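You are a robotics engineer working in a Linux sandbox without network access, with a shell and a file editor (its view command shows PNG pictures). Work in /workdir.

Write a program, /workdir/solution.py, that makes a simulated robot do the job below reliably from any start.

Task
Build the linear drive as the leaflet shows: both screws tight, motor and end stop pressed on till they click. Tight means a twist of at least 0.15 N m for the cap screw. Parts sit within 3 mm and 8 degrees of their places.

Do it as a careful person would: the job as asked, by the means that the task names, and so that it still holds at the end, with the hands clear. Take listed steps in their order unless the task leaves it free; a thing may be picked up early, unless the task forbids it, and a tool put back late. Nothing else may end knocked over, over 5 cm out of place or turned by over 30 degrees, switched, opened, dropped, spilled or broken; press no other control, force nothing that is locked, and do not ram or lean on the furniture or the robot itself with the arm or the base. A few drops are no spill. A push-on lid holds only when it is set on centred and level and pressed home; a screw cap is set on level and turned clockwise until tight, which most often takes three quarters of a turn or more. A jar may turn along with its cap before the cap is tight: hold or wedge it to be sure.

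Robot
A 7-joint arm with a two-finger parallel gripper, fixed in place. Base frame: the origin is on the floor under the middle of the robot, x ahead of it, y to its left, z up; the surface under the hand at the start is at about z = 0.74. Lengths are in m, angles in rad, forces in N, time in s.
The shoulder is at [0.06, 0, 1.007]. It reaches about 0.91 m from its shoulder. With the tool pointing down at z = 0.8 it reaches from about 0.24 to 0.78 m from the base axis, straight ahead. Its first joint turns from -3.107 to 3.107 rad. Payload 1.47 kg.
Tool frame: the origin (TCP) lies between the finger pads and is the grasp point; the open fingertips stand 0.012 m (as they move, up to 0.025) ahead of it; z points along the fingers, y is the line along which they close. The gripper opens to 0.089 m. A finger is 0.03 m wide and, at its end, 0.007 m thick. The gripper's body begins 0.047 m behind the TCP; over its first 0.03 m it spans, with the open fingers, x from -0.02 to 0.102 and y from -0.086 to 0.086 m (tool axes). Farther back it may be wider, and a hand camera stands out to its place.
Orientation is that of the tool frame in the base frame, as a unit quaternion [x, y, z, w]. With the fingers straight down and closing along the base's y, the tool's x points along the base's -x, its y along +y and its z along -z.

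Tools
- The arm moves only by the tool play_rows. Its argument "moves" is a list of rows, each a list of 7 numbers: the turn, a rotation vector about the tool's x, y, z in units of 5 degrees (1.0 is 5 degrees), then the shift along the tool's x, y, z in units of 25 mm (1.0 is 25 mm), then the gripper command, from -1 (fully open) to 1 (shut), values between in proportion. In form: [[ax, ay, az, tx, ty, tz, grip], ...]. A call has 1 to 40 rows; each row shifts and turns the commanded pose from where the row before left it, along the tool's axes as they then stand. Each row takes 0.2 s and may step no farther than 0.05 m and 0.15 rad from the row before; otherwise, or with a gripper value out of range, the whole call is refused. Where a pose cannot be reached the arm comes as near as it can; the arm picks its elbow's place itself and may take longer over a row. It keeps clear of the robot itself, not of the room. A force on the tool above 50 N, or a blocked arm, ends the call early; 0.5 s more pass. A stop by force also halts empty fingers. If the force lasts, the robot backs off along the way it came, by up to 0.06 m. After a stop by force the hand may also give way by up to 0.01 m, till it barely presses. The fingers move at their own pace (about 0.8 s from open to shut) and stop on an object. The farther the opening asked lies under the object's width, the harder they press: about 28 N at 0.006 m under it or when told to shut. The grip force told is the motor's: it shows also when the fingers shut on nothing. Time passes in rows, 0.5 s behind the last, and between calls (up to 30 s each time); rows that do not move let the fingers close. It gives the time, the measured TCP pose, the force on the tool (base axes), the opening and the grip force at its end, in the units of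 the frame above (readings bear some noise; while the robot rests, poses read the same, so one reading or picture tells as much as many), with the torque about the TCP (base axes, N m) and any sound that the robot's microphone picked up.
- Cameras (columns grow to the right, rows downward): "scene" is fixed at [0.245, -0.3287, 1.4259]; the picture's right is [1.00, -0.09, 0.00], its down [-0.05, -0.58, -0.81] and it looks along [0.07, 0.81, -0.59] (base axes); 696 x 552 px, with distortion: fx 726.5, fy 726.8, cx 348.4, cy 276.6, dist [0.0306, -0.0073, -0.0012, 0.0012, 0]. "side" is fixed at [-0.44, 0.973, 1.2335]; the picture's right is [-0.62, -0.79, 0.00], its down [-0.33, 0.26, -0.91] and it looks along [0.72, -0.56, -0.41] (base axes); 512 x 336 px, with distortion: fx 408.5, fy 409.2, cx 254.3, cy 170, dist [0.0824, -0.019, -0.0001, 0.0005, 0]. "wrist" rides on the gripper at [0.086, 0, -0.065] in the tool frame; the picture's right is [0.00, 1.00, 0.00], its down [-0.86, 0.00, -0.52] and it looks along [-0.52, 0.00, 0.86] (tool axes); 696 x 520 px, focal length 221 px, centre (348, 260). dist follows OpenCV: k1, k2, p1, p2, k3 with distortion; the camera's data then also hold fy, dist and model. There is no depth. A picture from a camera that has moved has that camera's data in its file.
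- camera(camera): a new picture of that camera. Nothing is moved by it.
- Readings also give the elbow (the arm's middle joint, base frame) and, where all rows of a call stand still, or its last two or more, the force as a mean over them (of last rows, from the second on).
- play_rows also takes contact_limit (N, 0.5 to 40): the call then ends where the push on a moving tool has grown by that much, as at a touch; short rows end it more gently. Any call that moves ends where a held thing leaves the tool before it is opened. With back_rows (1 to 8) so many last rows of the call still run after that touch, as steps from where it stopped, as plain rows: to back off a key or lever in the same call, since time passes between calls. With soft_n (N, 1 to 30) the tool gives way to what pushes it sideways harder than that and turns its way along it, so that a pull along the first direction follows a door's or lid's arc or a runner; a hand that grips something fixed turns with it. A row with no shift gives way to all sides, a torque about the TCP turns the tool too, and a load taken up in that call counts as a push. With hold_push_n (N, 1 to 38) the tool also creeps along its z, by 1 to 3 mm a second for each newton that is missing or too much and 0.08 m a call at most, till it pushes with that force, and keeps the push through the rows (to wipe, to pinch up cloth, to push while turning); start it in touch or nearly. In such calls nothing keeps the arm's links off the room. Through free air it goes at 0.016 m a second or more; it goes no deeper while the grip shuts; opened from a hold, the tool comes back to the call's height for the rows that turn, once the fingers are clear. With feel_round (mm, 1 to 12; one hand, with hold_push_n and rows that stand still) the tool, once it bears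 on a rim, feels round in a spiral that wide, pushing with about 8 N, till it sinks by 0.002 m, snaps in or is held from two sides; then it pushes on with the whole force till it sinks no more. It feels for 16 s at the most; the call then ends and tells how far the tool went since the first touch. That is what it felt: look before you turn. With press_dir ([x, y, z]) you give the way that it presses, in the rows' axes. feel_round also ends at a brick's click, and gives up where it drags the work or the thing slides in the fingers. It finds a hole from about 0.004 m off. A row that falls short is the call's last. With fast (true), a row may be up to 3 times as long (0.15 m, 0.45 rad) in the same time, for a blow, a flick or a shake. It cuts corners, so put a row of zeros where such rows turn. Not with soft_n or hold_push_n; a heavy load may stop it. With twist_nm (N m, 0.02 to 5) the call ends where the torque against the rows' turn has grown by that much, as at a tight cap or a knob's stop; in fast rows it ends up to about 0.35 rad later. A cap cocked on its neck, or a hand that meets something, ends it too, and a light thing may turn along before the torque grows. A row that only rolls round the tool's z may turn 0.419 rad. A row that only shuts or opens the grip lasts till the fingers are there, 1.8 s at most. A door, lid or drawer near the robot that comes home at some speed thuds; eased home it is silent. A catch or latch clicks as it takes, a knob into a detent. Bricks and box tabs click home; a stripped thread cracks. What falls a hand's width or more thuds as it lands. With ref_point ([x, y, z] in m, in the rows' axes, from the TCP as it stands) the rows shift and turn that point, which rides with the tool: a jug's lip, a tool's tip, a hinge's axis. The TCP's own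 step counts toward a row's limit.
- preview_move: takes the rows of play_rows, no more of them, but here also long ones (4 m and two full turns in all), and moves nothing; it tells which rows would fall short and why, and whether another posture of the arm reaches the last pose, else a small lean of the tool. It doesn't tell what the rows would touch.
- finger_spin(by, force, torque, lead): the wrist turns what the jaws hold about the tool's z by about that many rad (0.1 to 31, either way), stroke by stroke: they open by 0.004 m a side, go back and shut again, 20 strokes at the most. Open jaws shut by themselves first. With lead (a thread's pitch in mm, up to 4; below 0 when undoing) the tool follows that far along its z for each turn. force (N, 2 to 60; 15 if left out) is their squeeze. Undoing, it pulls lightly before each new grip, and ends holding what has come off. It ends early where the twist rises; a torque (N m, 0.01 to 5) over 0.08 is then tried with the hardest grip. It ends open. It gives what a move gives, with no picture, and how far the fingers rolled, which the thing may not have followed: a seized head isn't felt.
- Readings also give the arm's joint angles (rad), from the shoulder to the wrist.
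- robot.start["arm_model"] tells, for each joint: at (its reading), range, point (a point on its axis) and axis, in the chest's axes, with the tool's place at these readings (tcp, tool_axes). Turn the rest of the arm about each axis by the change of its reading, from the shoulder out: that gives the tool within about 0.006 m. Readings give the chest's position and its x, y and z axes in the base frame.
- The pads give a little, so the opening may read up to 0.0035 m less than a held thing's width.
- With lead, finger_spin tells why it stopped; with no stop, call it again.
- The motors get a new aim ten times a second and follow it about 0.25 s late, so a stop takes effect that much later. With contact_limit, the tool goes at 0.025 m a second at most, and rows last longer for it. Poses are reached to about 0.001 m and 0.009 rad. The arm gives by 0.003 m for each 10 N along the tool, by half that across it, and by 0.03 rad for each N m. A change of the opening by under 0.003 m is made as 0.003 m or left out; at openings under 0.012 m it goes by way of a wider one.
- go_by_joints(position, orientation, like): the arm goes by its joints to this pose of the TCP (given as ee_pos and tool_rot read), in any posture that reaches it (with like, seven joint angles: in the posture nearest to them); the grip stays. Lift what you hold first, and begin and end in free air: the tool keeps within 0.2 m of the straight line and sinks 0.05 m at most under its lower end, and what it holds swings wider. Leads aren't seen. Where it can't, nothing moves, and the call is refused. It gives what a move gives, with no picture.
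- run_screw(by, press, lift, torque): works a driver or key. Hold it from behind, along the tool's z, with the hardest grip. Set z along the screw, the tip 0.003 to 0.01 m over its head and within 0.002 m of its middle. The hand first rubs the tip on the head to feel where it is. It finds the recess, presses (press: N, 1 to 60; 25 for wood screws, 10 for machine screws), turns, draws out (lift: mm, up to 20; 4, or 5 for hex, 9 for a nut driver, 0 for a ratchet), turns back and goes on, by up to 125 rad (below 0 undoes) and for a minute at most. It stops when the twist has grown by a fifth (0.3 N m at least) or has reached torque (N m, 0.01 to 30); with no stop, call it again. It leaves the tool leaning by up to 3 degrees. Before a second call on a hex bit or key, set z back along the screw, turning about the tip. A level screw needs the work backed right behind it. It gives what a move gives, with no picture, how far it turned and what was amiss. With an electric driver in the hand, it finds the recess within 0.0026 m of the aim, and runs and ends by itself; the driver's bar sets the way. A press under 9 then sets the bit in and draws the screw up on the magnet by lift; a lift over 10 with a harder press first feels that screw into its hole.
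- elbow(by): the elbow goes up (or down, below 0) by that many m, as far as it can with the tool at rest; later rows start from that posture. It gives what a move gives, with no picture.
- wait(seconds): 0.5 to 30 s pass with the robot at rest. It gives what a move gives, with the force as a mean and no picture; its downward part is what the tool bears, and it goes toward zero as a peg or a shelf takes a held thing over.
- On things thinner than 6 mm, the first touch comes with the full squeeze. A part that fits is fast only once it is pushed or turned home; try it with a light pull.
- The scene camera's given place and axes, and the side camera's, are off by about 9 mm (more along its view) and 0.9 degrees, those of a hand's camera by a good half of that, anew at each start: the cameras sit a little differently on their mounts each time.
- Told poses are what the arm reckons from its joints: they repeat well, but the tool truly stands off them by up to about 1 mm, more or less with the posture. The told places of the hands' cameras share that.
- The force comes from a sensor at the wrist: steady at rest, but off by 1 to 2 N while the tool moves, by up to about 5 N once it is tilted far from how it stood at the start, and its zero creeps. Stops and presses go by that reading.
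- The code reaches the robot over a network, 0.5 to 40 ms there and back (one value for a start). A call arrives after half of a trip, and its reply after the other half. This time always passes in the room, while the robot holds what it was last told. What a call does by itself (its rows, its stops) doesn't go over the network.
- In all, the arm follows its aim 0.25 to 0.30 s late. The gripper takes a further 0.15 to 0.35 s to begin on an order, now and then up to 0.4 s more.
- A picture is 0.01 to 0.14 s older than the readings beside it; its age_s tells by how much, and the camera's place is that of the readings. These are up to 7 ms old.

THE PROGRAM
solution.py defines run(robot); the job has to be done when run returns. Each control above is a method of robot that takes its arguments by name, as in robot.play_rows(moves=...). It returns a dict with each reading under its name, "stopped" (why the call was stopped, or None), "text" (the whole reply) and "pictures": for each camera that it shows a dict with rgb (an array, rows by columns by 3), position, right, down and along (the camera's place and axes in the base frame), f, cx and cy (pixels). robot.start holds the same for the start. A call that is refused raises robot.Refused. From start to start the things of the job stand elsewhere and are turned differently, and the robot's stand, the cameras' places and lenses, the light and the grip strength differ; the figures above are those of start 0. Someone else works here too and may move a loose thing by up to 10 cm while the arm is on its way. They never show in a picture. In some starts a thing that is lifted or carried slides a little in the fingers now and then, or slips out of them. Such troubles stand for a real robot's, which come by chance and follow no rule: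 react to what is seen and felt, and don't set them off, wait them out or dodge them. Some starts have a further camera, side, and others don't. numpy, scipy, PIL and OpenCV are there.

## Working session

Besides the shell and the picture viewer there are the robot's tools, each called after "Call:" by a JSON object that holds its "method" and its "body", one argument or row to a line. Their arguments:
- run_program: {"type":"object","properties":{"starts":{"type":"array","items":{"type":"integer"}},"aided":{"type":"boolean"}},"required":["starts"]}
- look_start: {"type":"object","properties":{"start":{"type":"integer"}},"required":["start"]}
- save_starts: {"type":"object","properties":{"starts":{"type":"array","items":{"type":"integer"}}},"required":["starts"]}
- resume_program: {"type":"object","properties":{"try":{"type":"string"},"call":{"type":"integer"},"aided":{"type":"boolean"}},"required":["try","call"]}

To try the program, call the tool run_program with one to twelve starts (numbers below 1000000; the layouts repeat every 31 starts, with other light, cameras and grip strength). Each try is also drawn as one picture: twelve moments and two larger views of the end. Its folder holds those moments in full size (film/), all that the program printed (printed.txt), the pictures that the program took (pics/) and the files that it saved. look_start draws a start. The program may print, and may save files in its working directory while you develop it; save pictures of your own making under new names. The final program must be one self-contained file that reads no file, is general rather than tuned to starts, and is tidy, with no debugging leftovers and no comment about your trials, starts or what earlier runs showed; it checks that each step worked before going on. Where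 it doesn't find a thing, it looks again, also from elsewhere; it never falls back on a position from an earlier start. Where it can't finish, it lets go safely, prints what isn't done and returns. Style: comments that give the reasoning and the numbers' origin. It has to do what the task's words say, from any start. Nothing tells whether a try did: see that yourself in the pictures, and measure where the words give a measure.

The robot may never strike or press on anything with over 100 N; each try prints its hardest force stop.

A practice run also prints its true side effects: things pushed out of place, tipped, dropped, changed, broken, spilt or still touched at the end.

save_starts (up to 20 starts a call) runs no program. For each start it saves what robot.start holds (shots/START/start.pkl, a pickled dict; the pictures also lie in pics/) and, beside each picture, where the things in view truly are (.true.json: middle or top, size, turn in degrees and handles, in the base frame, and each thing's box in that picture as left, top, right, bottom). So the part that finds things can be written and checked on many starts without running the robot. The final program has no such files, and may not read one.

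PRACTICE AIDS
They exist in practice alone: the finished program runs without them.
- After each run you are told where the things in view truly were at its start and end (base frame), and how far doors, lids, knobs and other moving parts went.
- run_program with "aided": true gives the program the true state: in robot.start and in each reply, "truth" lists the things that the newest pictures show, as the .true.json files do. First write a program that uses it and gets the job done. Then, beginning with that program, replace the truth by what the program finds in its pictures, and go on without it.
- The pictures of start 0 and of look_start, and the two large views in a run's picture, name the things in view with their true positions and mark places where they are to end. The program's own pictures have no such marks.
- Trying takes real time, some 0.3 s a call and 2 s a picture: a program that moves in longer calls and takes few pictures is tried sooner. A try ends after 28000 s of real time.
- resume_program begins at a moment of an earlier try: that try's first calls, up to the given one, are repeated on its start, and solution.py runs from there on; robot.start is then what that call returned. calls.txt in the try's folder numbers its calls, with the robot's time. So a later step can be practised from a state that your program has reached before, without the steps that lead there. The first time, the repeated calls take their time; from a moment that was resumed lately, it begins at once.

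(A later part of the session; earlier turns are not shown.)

```bash
cd /workdir && ls && wc -l src/*.py
```

```text
__pycache__
a.txt
b.txt
build.py
cal0.npy
cal3.npy
cal6.npy
dev.py
dev0.py
g1.py
g2.py
g3.py
g4.py
geo.pkl
geo.py
gf.py
leaf.pkl
lg.py
lm.py
mock.py
mont.py
pics
rec.py
runs
scr.pkl
shots
skip.py
sol.py
solution.py
src
src_v1
st.py
start0
t1.py
t10.py
t11.py
t12.py
t13.py
t14.py
t15.py
t16.py
t17.py
t2.py
t3.py
t4.py
t5.py
t6.py
t7.py
t8.py
t9.py
v
vz.py
x1.py
x2.py
x3.py
x4.py
y.py
    78 src/a_base.py
   124 src/b_arm.py
   226 src/c_shapes.py
   487 src/d_vision.py
   313 src/e_bench.py
   368 src/f_work.py
   307 src/g_job.py
  1903 total
```

```bash
cd /workdir && cat src/a_base.py src/b_arm.py
```

```text
import collections
import contextlib
import functools
import itertools

import cv2
import numpy as np
from scipy.optimize import least_squares
from scipy.spatial import ConvexHull
from scipy.spatial.transform import Rotation

MM = 1e-3
DEG = np.pi / 180
TABLE = 0.74                        # height of the bench top, from the task
UP = np.array([0.0, 0.0, 1.0])
inv, norm = np.linalg.inv, np.linalg.norm


class Trouble(Exception):
    """A step went wrong in a way that a fresh look and another try may mend."""


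class Stuck(Exception):
    """The job can't be finished."""


# ---------------------------------------------------------------- poses (4 x 4 matrices, also in stacks)

def wrap(angle, period=2 * np.pi):
    return (angle + period / 2) % period - period / 2


def heading(angle):
    return np.stack([np.cos(angle), np.sin(angle), np.zeros_like(angle, dtype=float)], -1)


def pose(place=(0, 0, 0), turn=(0, 0, 0)):
    """The pose with this origin and this rotation vector."""
    place, turn = np.broadcast_arrays(np.asarray(place, float), np.asarray(turn, float))
    out = np.zeros(place.shape[:-1] + (4, 4))
    out[..., :3, :3] = Rotation.from_rotvec(turn.reshape(-1, 3).copy()).as_matrix().reshape(out[..., :3, :3].shape)
    out[..., :3, 3] = place
    out[..., 3, 3] = 1
    return out


def upright(place, yaw=0.0):
    return pose(place, np.multiply.outer(yaw, UP))


def tool_pose(place, yaw, lean=0.0):
    """Fingers down with the camera side toward yaw; a lean over 0 lifts the camera side."""
    return upright(place, yaw) @ np.diag([1.0, -1, -1, 1]) @ pose(turn=np.multiply.outer(lean, [0, 1, 0]))


def shifted(frame, by):
    return pose(by) @ frame


def apply(frame, points):
    return np.asarray(points, float) @ np.swapaxes(frame[..., :3, :3], -1, -2) + (
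        frame[..., None, :3, 3] if frame.ndim > 2 else frame[:3, 3])


def yaw_of(frame):
    return np.arctan2(frame[..., 1, 0], frame[..., 0, 0])


def tilt_of(frame):
    return np.arccos(np.clip(frame[..., 2, 2], -1, 1))


def turn_of(matrix):
    return Rotation.from_matrix(matrix[..., :3, :3]).as_rotvec()


def unit(vectors):
    return vectors / (norm(vectors, axis=-1, keepdims=True) + 1e-12)


# ---------------------------------------------------------------- the arm

OPEN = 0.0887                       # widest opening, as the gripper reads it


def fingertip(opening):
    """How far the tips stand ahead of the TCP: the fingers swing on 55 mm links (12 mm open, 25 mm at most)."""
    return np.sqrt(0.055 ** 2 - (opening / 2 - 0.0089) ** 2) - 0.030


class Arm:
    """The arm's readings, its kinematics, and moves to poses in the base frame."""

    def __init__(self, robot):
        self.robot = robot
        model = robot.start["arm_model"]
        chest = np.array(robot.start["chest position"])
        self.zero, self.limits = np.array(model["at"]), np.array(model["range"])
        self.pivots = np.array(model["point"]) + chest
        self.axes = np.array(model["axis"]) / norm(model["axis"], axis=1)[:, None]
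        self.home = pose(chest + model["tcp"], turn_of(np.array(model["tool_axes"]).T))
        self.opening = OPEN
        self.laden = 0.0                            # the width of what the fingers hold
        self.heard = ""
        self.note(robot.start)

    def note(self, reply):
        self.reply = reply
        self.pose = pose(reply["ee_pos"], Rotation.from_quat(reply["tool_rot"]).as_rotvec())
        self.joints = np.array(reply["joint angles"])
        self.force = np.array(reply.get("mean force", reply["ft_force"]))
        self.width = reply["gripper_width"]
        self.heard += str(reply.get("heard") or "") + " "
        if self.laden and (self.width < self.laden - 4 * MM or "left the tool" in (reply["stopped"] or "")):
            self.laden = 0.0
            raise Trouble("a part has slipped out of the fingers")
        return reply["stopped"]

    def bearing(self, place):
        """The direction from the shoulder to a place."""
        away = place - self.pivots[0]
        return np.arctan2(away[..., 1], away[..., 0])

    def chain(self, joints):
        """Tool poses, joint places and joint axes for a stack of joint angles."""
        frame = np.tile(np.eye(4), (len(joints), 1, 1))
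        pivots, axes = [], []
        for pivot, axis, angle in zip(self.pivots, self.axes, (joints - self.zero).T):
            pivots.append(frame[:, :3, :3] @ pivot + frame[:, :3, 3])
            axes.append(frame[:, :3, :3] @ axis)
            frame = frame @ pose(pivot, np.outer(angle, axis)) @ pose(-pivot)
        return frame @ self.home, np.stack(pivots, 1), np.stack(axes, 1)

    def solve(self, targets, seed=None):
        """Joint angles for a stack of tool poses, and what each posture costs (infinite: out of reach).

        The spare joint keeps the elbow on top, and swings it only to keep the wrist's joints off their stops.
        """
        count = len(targets)
        if seed is None:                            # the wrist may be straight or rolled either way
            rolls = np.repeat([0.0, -1.5, 1.5], count)
            targets = np.tile(targets, (3, 1, 1))
            joints = np.tile([0, 0.3, 0, 1.7, 0, 0.8, 0], (3 * count, 1))
            joints[:, 0], joints[:, 4] = self.bearing(targets[:, :3, 3]), rolls
            joints[:, 6] = wrap(joints[:, 0] - yaw_of(targets) - rolls)
        else:
            joints = np.broadcast_to(seed, (count, 7)).copy()
        for _ in range(18):
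            tool, pivots, axes = self.chain(joints)
            miss = np.c_[targets[:, :3, 3] - tool[:, :3, 3], turn_of(targets @ inv(tool)) * 0.3]
            jacobian = np.concatenate([np.cross(axes, tool[:, None, :3, 3] - pivots), axes * 0.3], 2)
            over = joints - np.clip(joints, self.limits[:, 0] + 0.5, self.limits[:, 1] - 0.5)
            pull = 9 * over + joints * [0, 0, 1, 0, 0.03, 0, 0]
            stiff = 9 * (over != 0) + np.array([0.3, 0.3, 1, 0.3, 0.3, 0.3, 0.3])
            gram = jacobian @ np.swapaxes(jacobian, 1, 2) + 1e-5 * stiff[..., None] * np.eye(7)
            step = np.linalg.solve(gram, jacobian @ miss[..., None] - 1e-5 * pull[..., None])[..., 0]
            joints += step * np.minimum(1, 0.5 / abs(step).max(1, keepdims=True, initial=1e-9))
        # The arm is stretched straight at 0.4 rad of joint 4; nearer than 0.3 rad to that it follows badly.
        good = (norm(miss, axis=1) < MM) & (abs(over).max(1) < 0.35) & (joints[:, 3] > 0.7) & (abs(joints[:, 2]) < 1)
        good &= joints[:, 1] > -1.4                 # leaning back farther, it folds onto itself
        cost = np.where(good, (pull * joints).sum(1) / 3 + np.maximum(1.1 - joints[:, 3], 0), np.inf)
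        best = np.argmin(cost.reshape(-1, count), 0) * count + np.arange(count)
        return joints[best], cost[best]

    def play(self, rows, **options):
        grip = float(np.clip(1 - 2 * self.opening / OPEN, -1, 1))
        return self.note(self.robot.play_rows(moves=[[*map(float, row), grip] for row in rows], **options))

    def line(self, target, step=0.03, **options):
        """Go straight to a pose in steps of that length and come to rest; tells why it stopped short, if it did."""
        change = inv(self.pose) @ target
        shift, turn = change[:3, 3], turn_of(change)
        count = int(np.clip(np.ceil(max(norm(shift) / step, norm(turn) / 0.1)), 1, 39))
        rows = [np.r_[turn / count / (5 * DEG), pose(turn=-turn * i / count)[:3, :3] @ shift / count / 0.025]
                for i in range(count)]
        return self.play(rows + [np.zeros(6)], **options)

    def reach(self, target):
        """The same through free air, unless the tool is there already."""
        return self.line(target) if norm((target - self.pose)[:3, 3]) > 2 * MM else None

    def rise(self, by, step=0.03, **options):
        return self.line(shifted(self.pose, UP * by), step, **options)

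    def home_in(self, target, point=(0, 0, 0), **options):
        """Go to a pose, and mend what is left at that point of the tool's frame: aims come in steps of 0.7 mm."""
        for _ in range(4):
            if norm((apply(target, point) - apply(self.pose, point)) * [1, 1, 0.5]) < 0.35 * MM:
                break
            if stopped := self.line(target, **options):
                return stopped

    def jump(self, joints):
        """Go by the joints, which also puts the elbow where solve wants it."""
        target = self.chain(joints[None])[0][0]
        quaternion = Rotation.from_matrix(target[:3, :3]).as_quat()
        return self.note(self.robot.go_by_joints(position=target[:3, 3].tolist(), orientation=quaternion.tolist(),
                                                 like=joints.tolist()))

    def grip(self, opening):
        self.opening = min(max(opening, 0.0), OPEN)
        return self.play([np.zeros(6)] * 2)
```

```bash
cd /workdir && cat src/g_job.py
```

```text
# ---------------------------------------------------------------- the job

OVER_SPINDLE = (-38, -30, -46)      # leans at which the spindle passes behind the hand
# How each part is held to build it in; a second entry is a second choice.
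GRIPS = {
    "black bearing": [grips(35, 6, (0, 12, -12), bite=2)],
    "gear": [grips(33.8, 14, (0, 15, 30, -15), bite=2)],
    "pinion": [grips(19.6, 17, (0, 12, -12), bite=2)],
    "spindle": [grips(16, 142, (0, 15, 30))],
    "cover": [grips(44.6, 5.7, (0,), (-37, 37), x=PINION_AXIS, ahead=25)],
    "screw": [grips(13, 13.8, (0, 15, 30, -15), bite=2)],
    "key": [grips(18, 89, (0,), (0, 180))],
    "orange bearing": [grips(42, 4.5, OVER_SPINDLE, bite=2)],
    "ring": [grips(46, 1.5, OVER_SPINDLE)],
    "far half nut": [grips(30, 3, OVER_SPINDLE, (180,), ahead=9),
                     grips(29, 3, OVER_SPINDLE, (162, 198), ahead=9, dislike=1.5)],
    "near half nut": [grips(30, 3, OVER_SPINDLE, (0,), ahead=20),
                      grips(29, 3, OVER_SPINDLE, (-18, 18), ahead=20, dislike=1.5)],
    "carriage": [grips(40, 22.5, OVER_SPINDLE, bite=2)],
    "motor": [grips(37.2, 50, (0, -15, -30, 15))],
    "end stop": [grips(26, 5, (0, 15, 30, -15, -30))],
}
# Plain and big parts are looked for first, so that their colours can't be taken for another part's.
LOOSE = ("cover", "gear", "motor", "ring", "carriage", "pinion", "end stop", "orange bearing", "black bearing",
         "half nut", "half nut", "screw", "screw")
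SPINDLE_TOP, DOWEL_TOP = 192, 55                    # mm over the bench
TORQUE = 0.3                                        # N m: twice what the task calls tight


class Job(Work):
    """The steps of the leaflet. Seats are in the housing's frame: x toward the pinion, z from the bench."""

    def seat(self, x, y, z, entry, yaws=YAWS, **how):
        rise = (SPINDLE_TOP + 8 if how.get("threaded") else DOWEL_TOP + 12) - z
        return Seat(self.housing, upright(np.array([x, y, z]) * MM, np.array(yaws) * DEG), entry, rise, **how)

    def build_in(self, name, *place, **how):
        return self.install(name, self.seat(*place, **how), GRIPS[name])

    # -- finding everything

    def find_housing(self):
        """The housing and a shot from over it. The leaflet can look much like it, so two shots have to agree."""
        pictures, shoulder = self.robot.start["pictures"], self.arm.pivots[0]
        bearing = self.arm.bearing(self.arm.pose[:3, 3])
        sweep = (shoulder + 0.42 * heading(bearing + turn) for turn in itertools.cycle((0, 0.6, -0.6, 1.2, -1.2)))

        def matches(shots):
            return Search("housing in its nest", shots, [], shoulder, 0.8).roughly() if shots else []

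        first = (matches([self.shoot(pictures["wrist"])])
                 + matches([Shot(pictures["scene"], camera_pose(pictures["scene"]), np.eye(4))]))
        place = max((guess.middle for _, guess in first), default=None,
                    key=lambda place: sum(score ** 2 for score, other in first if norm(other.middle - place) < 0.04))
        for _ in range(10):
            place = next(sweep) if place is None else place
            shots = self.high_view(place, 0, 25)
            found = next((guess for score, guess in matches(shots) if score > 0.9), None)
            if found and norm(found.middle - place) < 0.07:
                return Thing("housing", found.pose), shots
            place = found and found.middle
        raise Stuck("the housing is nowhere to be seen")

    def survey(self):
        self.arm.grip(0)
        housing, shots = self.find_housing()
        self.housing = self.guide = housing
        shots += self.look_round()
        self.mount = calibrate(housing, shots, [], 0.016)
        self.top = bench_top(shots, housing.middle)
        self.built = [self.add(housing, True)]
        self.add(Thing("nest", housing.pose), True)
        facing = [upright((0, 0, 0), yaw_of(housing.pose) + turn * DEG) for turn in range(-30, 31, 6)]
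        for score, leaflet in Search("leaflet", shots, self.things, apply(housing.pose, (0, 0.3, 0)), 0.3).roughly(facing)[:1]:
            if score > 0.7:
                self.add(leaflet, True)
        for name in ("key", "spindle"):
            stand, _, floor, _ = SOCKETS[name]
            stand = self.add(self.locate(stand, shots), True)
            self.add(Thing(name, shifted(stand.pose, UP * floor * MM)))
        self.floor = TABLE + 0.06                   # about as high as the motor, till all parts are known
        for name in LOOSE:
            self.add(self.locate(name, shots))
        self.floor = TABLE
        # Near and slanted shots tell a shift of the camera from a turn of it.
        close = self.views(apply(housing.pose, (0, 0, 0.046)), 0.15, 6, (5, 35, -25))
        self.mount = calibrate(housing, close + shots, self.others(housing), 3 * MM)
        for thing in self.others(housing):
            if thing.name in LOOSE or "stand" in thing.name:
                settle(thing, close + shots, self.others(thing), 2 * MM)

    def locate(self, name, shots):
        centre = self.housing.middle
        found = (self.seek(name, shots, centre, 0.6, (0, 80) if name == "screw" else (0,))
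                 or self.seek(name, self.look_round(0.06), centre, 0.8))
        if not found:
            raise Stuck(f"the {name} is nowhere to be seen")
        return found

    # -- the steps

    def gears(self):
        gear = self.build_in("gear", SPINDLE_AXIS, 0, 22, 3)
        self.measure_gear(gear, 2)
        # A gap of the pinion must meet the gear's nearest tooth; the gear has twice as many.
        local = inv(self.housing.pose) @ gear.pose
        tooth = wrap(yaw_of(local), np.pi / 14) + local[1, 3] / 0.035
        self.build_in("pinion", PINION_AXIS, 0, 22, 12, (np.arange(14) + 0.5) * 360 / 14 - 2 * tooth / DEG, twist=5)

    def measure_gear(self, gear, count):
        """The gear lies loose in its pocket till the spindle is in."""
        shots = self.views(gear.middle, 0.14, count, (20, 5), skip=[gear])
        self.align(shots)
        settle(gear, shots, self.others(gear), 3 * MM)
        return shots

    def spindle(self):
        gear = self.the("gear")
        shots = self.measure_gear(gear, 3)
        hub = Thing("gear hub", gear.pose)
        settle(hub, shots, self.others(gear), MM, spin=True)
        flats = yaw_of(inv(self.housing.pose) @ hub.pose) / DEG
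        self.build_in("spindle", SPINDLE_AXIS, 0, 12, 34, flats + np.arange(0, 360, 60), twist=6)
        self.measure_spindle()

    def measure_spindle(self):
        """Till the upper bearing is in, the spindle leans by a degree or so about its foot."""
        spindle = self.the("spindle")
        shots = self.views(apply(spindle.pose, (0, 0, 0.15)), 0.2, 2, (5, 20), skip=[spindle])
        self.align(shots)
        seen, foot = Thing("spindle", spindle.pose), spindle.pose[:3, 3]
        fit(seen, shots, self.others(spindle), 4 * MM, free=(1, 1, 0, 1, 1, 0))
        spindle.pose = pose(foot, np.cross(UP, unit(apply(seen.pose, (0, 0, 0.18)) - foot)))

    def cover(self):
        self.guide = self.build_in("cover", 0, 0, 46.7, 8, [0], threaded=True)

    def screws(self):
        loose = [self.build_in("screw", *hole, 46, 6) for hole in SCREW_HOLES]

        def tighten_all():
            while loose:
                self.tighten(loose[0])
                loose.pop(0)

        # The key goes back as it stood, not turned by half.
        stand, _, floor, depth = SOCKETS["key"]
        self.install("key", Seat(self.the(stand), pose([[0, 0, floor * MM]]), depth, play=10), GRIPS["key"], tighten_all)
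        self.measure_spindle()

    def tighten(self, screw):
        """Run a screw down with the held key. Its head goes down by 7 mm, 1.25 mm for each turn."""
        arm, head = self.arm, apply(screw.pose, (0, 0, 0.021))
        home, pads, misses = self.housing.pose[2, 3] + 0.060, np.array([0, 0, 0.015]), 0
        tools = tool_pose(head + UP * self.hold[2, 3], np.array([yaw_of(arm.pose), arm.bearing(head)]))
        cost, joints = self.rate(shifted(tools, UP * 6 * MM), arm.width, 0.03)
        best = np.argmin(cost + [0, 1])             # at the same yaw, what was felt at the first screw still holds
        self.travel(shifted(tools[best], UP * 0.025), joints[best])
        self.hints = [shifted(arm.pose @ self.hold, -UP * 0.028)]
        self.align([self.check_hold()])
        tool = tools[best]
        for _ in range(16):                         # a call turns the screw by 11 rad at best, of 35
            head, tip = apply(screw.pose, (0, 0, 0.021)), self.hold[:3, 3]
            aim = head + UP * 5.5 * MM + 2.5 * NUDGES[max(misses - 1, 0) % 6]
            self.expect(arm.home_in(shifted(tool, aim - apply(tool, tip)), tip, contact_limit=8))
            stopped = arm.note(self.robot.run_screw(by=60, press=10, lift=5, torque=TORQUE)) or ""
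            turned, height = arm.reply.get("turned") or 0, apply(arm.pose, tip)[2]
            tight = "twist" in stopped and height < home + MM
            misses = 0 if tight or turned > 0.5 and not stopped else misses + 1
            if not misses:                          # the tip is at the recess: so far the key has swung in the fingers
                felt = apply(inv(arm.pose), [*head[:2], height])
                self.hold = pose(pads, np.cross(unit(tip - pads), unit(felt - pads))) @ pose(-pads) @ self.hold
                tool = tool_pose((0, 0, 0), yaw_of(arm.pose))
            # While the tip feels about, it drags the screw round by about a quarter more.
            screw.pose = shifted(screw.pose, -UP * min(head[2] - home, np.inf if tight else turned * 0.25 * MM))
            arm.rise(head[2] + 8 * MM - height, 3 * MM)
            if tight:
                return
            self.check_hold()
        raise Stuck("a screw is not tight")

    def half_nuts(self):
        """Each is set on the ring a little off the thread, where the fingers have room; then both are squeezed on."""
        sides, nuts = {90: (4, "far half nut"), -90: (-2, "near half nut")}, {}

        def seat(yaw, off):
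            return self.seat(SPINDLE_AXIS, off, 78, 2, [yaw], threaded=True, play=10)

        def attempt():
            for yaw, (off, grip) in sides.items():
                if yaw not in nuts:
                    nuts[yaw] = self.install("half nut", seat(yaw, off), GRIPS[grip])
            shut, shots = self.squeeze(list(nuts.values()))
            for yaw, nut in list(nuts.items()):
                if shut:
                    nut.pose = seat(yaw, 0).goals[0]
                elif not self.inspect(nut, seat(yaw, sides[yaw][0]), shots):
                    nut.fixed = False
                    self.built.remove(nuts.pop(yaw))
            return shut

        self.persist(attempt, 4)

    def squeeze(self, nuts):
        """Close the fingers round both half nuts; tells whether these then measure their 30 mm, and gives shots."""
        arm, centre = self.arm, self.seat(SPINDLE_AXIS, 0, 78, 2, [0]).goals[0]
        tools = centre @ grips(30, 2, OVER_SPINDLE, (0, 180, 15, -15, 165, 195)).tools
        cost, joints = self.rate(tools, 0.052, 0.12, nuts)
        if np.isinf(cost).all():
            self.clear_way(nuts[0], [Grips(0.052 - SLACK, tools, 0)], 0.12)
            raise Trouble("the hand had no room at the half nuts")
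        best = np.argmin(cost + np.repeat([0, 1], [6, 12]))
        arm.grip(0.052)
        self.travel(shifted(tools[best], UP * 0.12), joints[best])
        self.expect(arm.home_in(shifted(tools[best], UP * 0.12)))
        shut = False
        if not arm.line(tools[best], 5 * MM, contact_limit=4):
            for _ in range(3):                      # as they close on the thread they may turn: turn them back
                for opening in (0.038, 0.032, 0.024):
                    arm.grip(opening)
                shut = 0.027 < arm.width < 0.031
                turn = np.clip(seam(self.shoot(), centre), -0.2, 0.2) if shut else 0
                if abs(turn) > 3 * DEG:
                    arm.line(centre @ upright((0, 0, 0), -turn) @ inv(centre) @ arm.pose, contact_limit=12)
                arm.grip(0.04)
                if abs(turn) <= 3 * DEG or arm.line(tools[best], contact_limit=4):
                    break
        shots = [self.shoot()]
        arm.rise(0.12, 5 * MM, contact_limit=8)
        return shut, shots + [self.shoot()]

    def press_on(self, name, seat, force):
        """Set a part on and press it till its catch is heard: in the fingers, and if they slide, with their tips."""
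        arm = self.arm

        def press(force):
            for push in (force, force + 6):
                if "snap" not in arm.heard:
                    arm.play([np.zeros(6)] * 15, hold_push_n=push)
            arm.play([np.zeros(6)] * 10, hold_push_n=1)
            return "snap" in arm.heard

        def with_tips():
            top = apply(part.pose, (0, 0, part.shape.high[2])) + UP * seat.short
            tools = tool_pose(top + UP * (fingertip(0) + 0.015), YAWS * DEG)
            cost, joints = self.rate(tools, MM, 0.02)
            if np.isinf(cost).all():
                raise Stuck(f"the {name} has not clicked")
            arm.grip(0)
            self.travel(tools[np.argmin(cost)], joints[np.argmin(cost)])
            arm.rise(-0.017 - seat.short, 2 * MM, contact_limit=4)
            clicked = press(30)
            arm.rise(0.04)
            if not clicked:
                raise Trouble(f"the {name} has not clicked")
            return True

        arm.heard = ""
        part = self.install(name, seat, GRIPS[name], finish=lambda: press(force))
        if "snap" not in arm.heard:
            self.persist(with_tips, 3)

    def steps(self):
        on_spindle = functools.partial(self.build_in, threaded=True)
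        return {
            "finding the parts": self.survey,
            "the black bearing": lambda: self.build_in("black bearing", SPINDLE_AXIS, 0, 11, 5),
            "the gears": self.gears,
            "the spindle": self.spindle,
            "the cover": self.cover,
            "the screws": self.screws,
            "the orange bearing": lambda: on_spindle("orange bearing", SPINDLE_AXIS, 0, 56, 17, short=3),
            "the ring": lambda: on_spindle("ring", SPINDLE_AXIS, 0, 68, 5, push=10),
            "the half nuts": self.half_nuts,
            "the carriage": lambda: on_spindle("carriage", SPINDLE_AXIS, 0, 78, 26, (0, 180)),
            "the motor": lambda: self.press_on("motor", self.seat(PINION_AXIS, 0, 37, 15, short=1), 25),
            "the end stop": lambda: self.press_on(
                "end stop", self.seat(SPINDLE_AXIS, 0, 179, 13, short=10, threaded=True), 20),
        }

    def give_up(self):
        """Set down what the hand holds, if need be just where it is, and draw the hand up."""
        with contextlib.suppress(Trouble, Stuck):
            if self.arm.laden:
                self.put_aside()
        with contextlib.suppress(Trouble):
            if self.arm.laden:
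                self.arm.rise(TABLE - self.lowest(self.arm.pose), 8 * MM, contact_limit=4)
        if self.held:
            self.let_go()
        self.arm.rise(max(1.0 - self.arm.pose[2, 3], 0.0), 0.01, contact_limit=10)


def run(robot):
    job = Job(robot)
    steps = job.steps()
    for name, step in list(steps.items()):
        try:
            step()
        except (Trouble, Stuck, robot.Refused) as reason:
            job.give_up()
            print(f"Stopped: {reason}. Not done: {', '.join(steps)}.")
            return
        del steps[name]
    print("The linear drive is built.")
```

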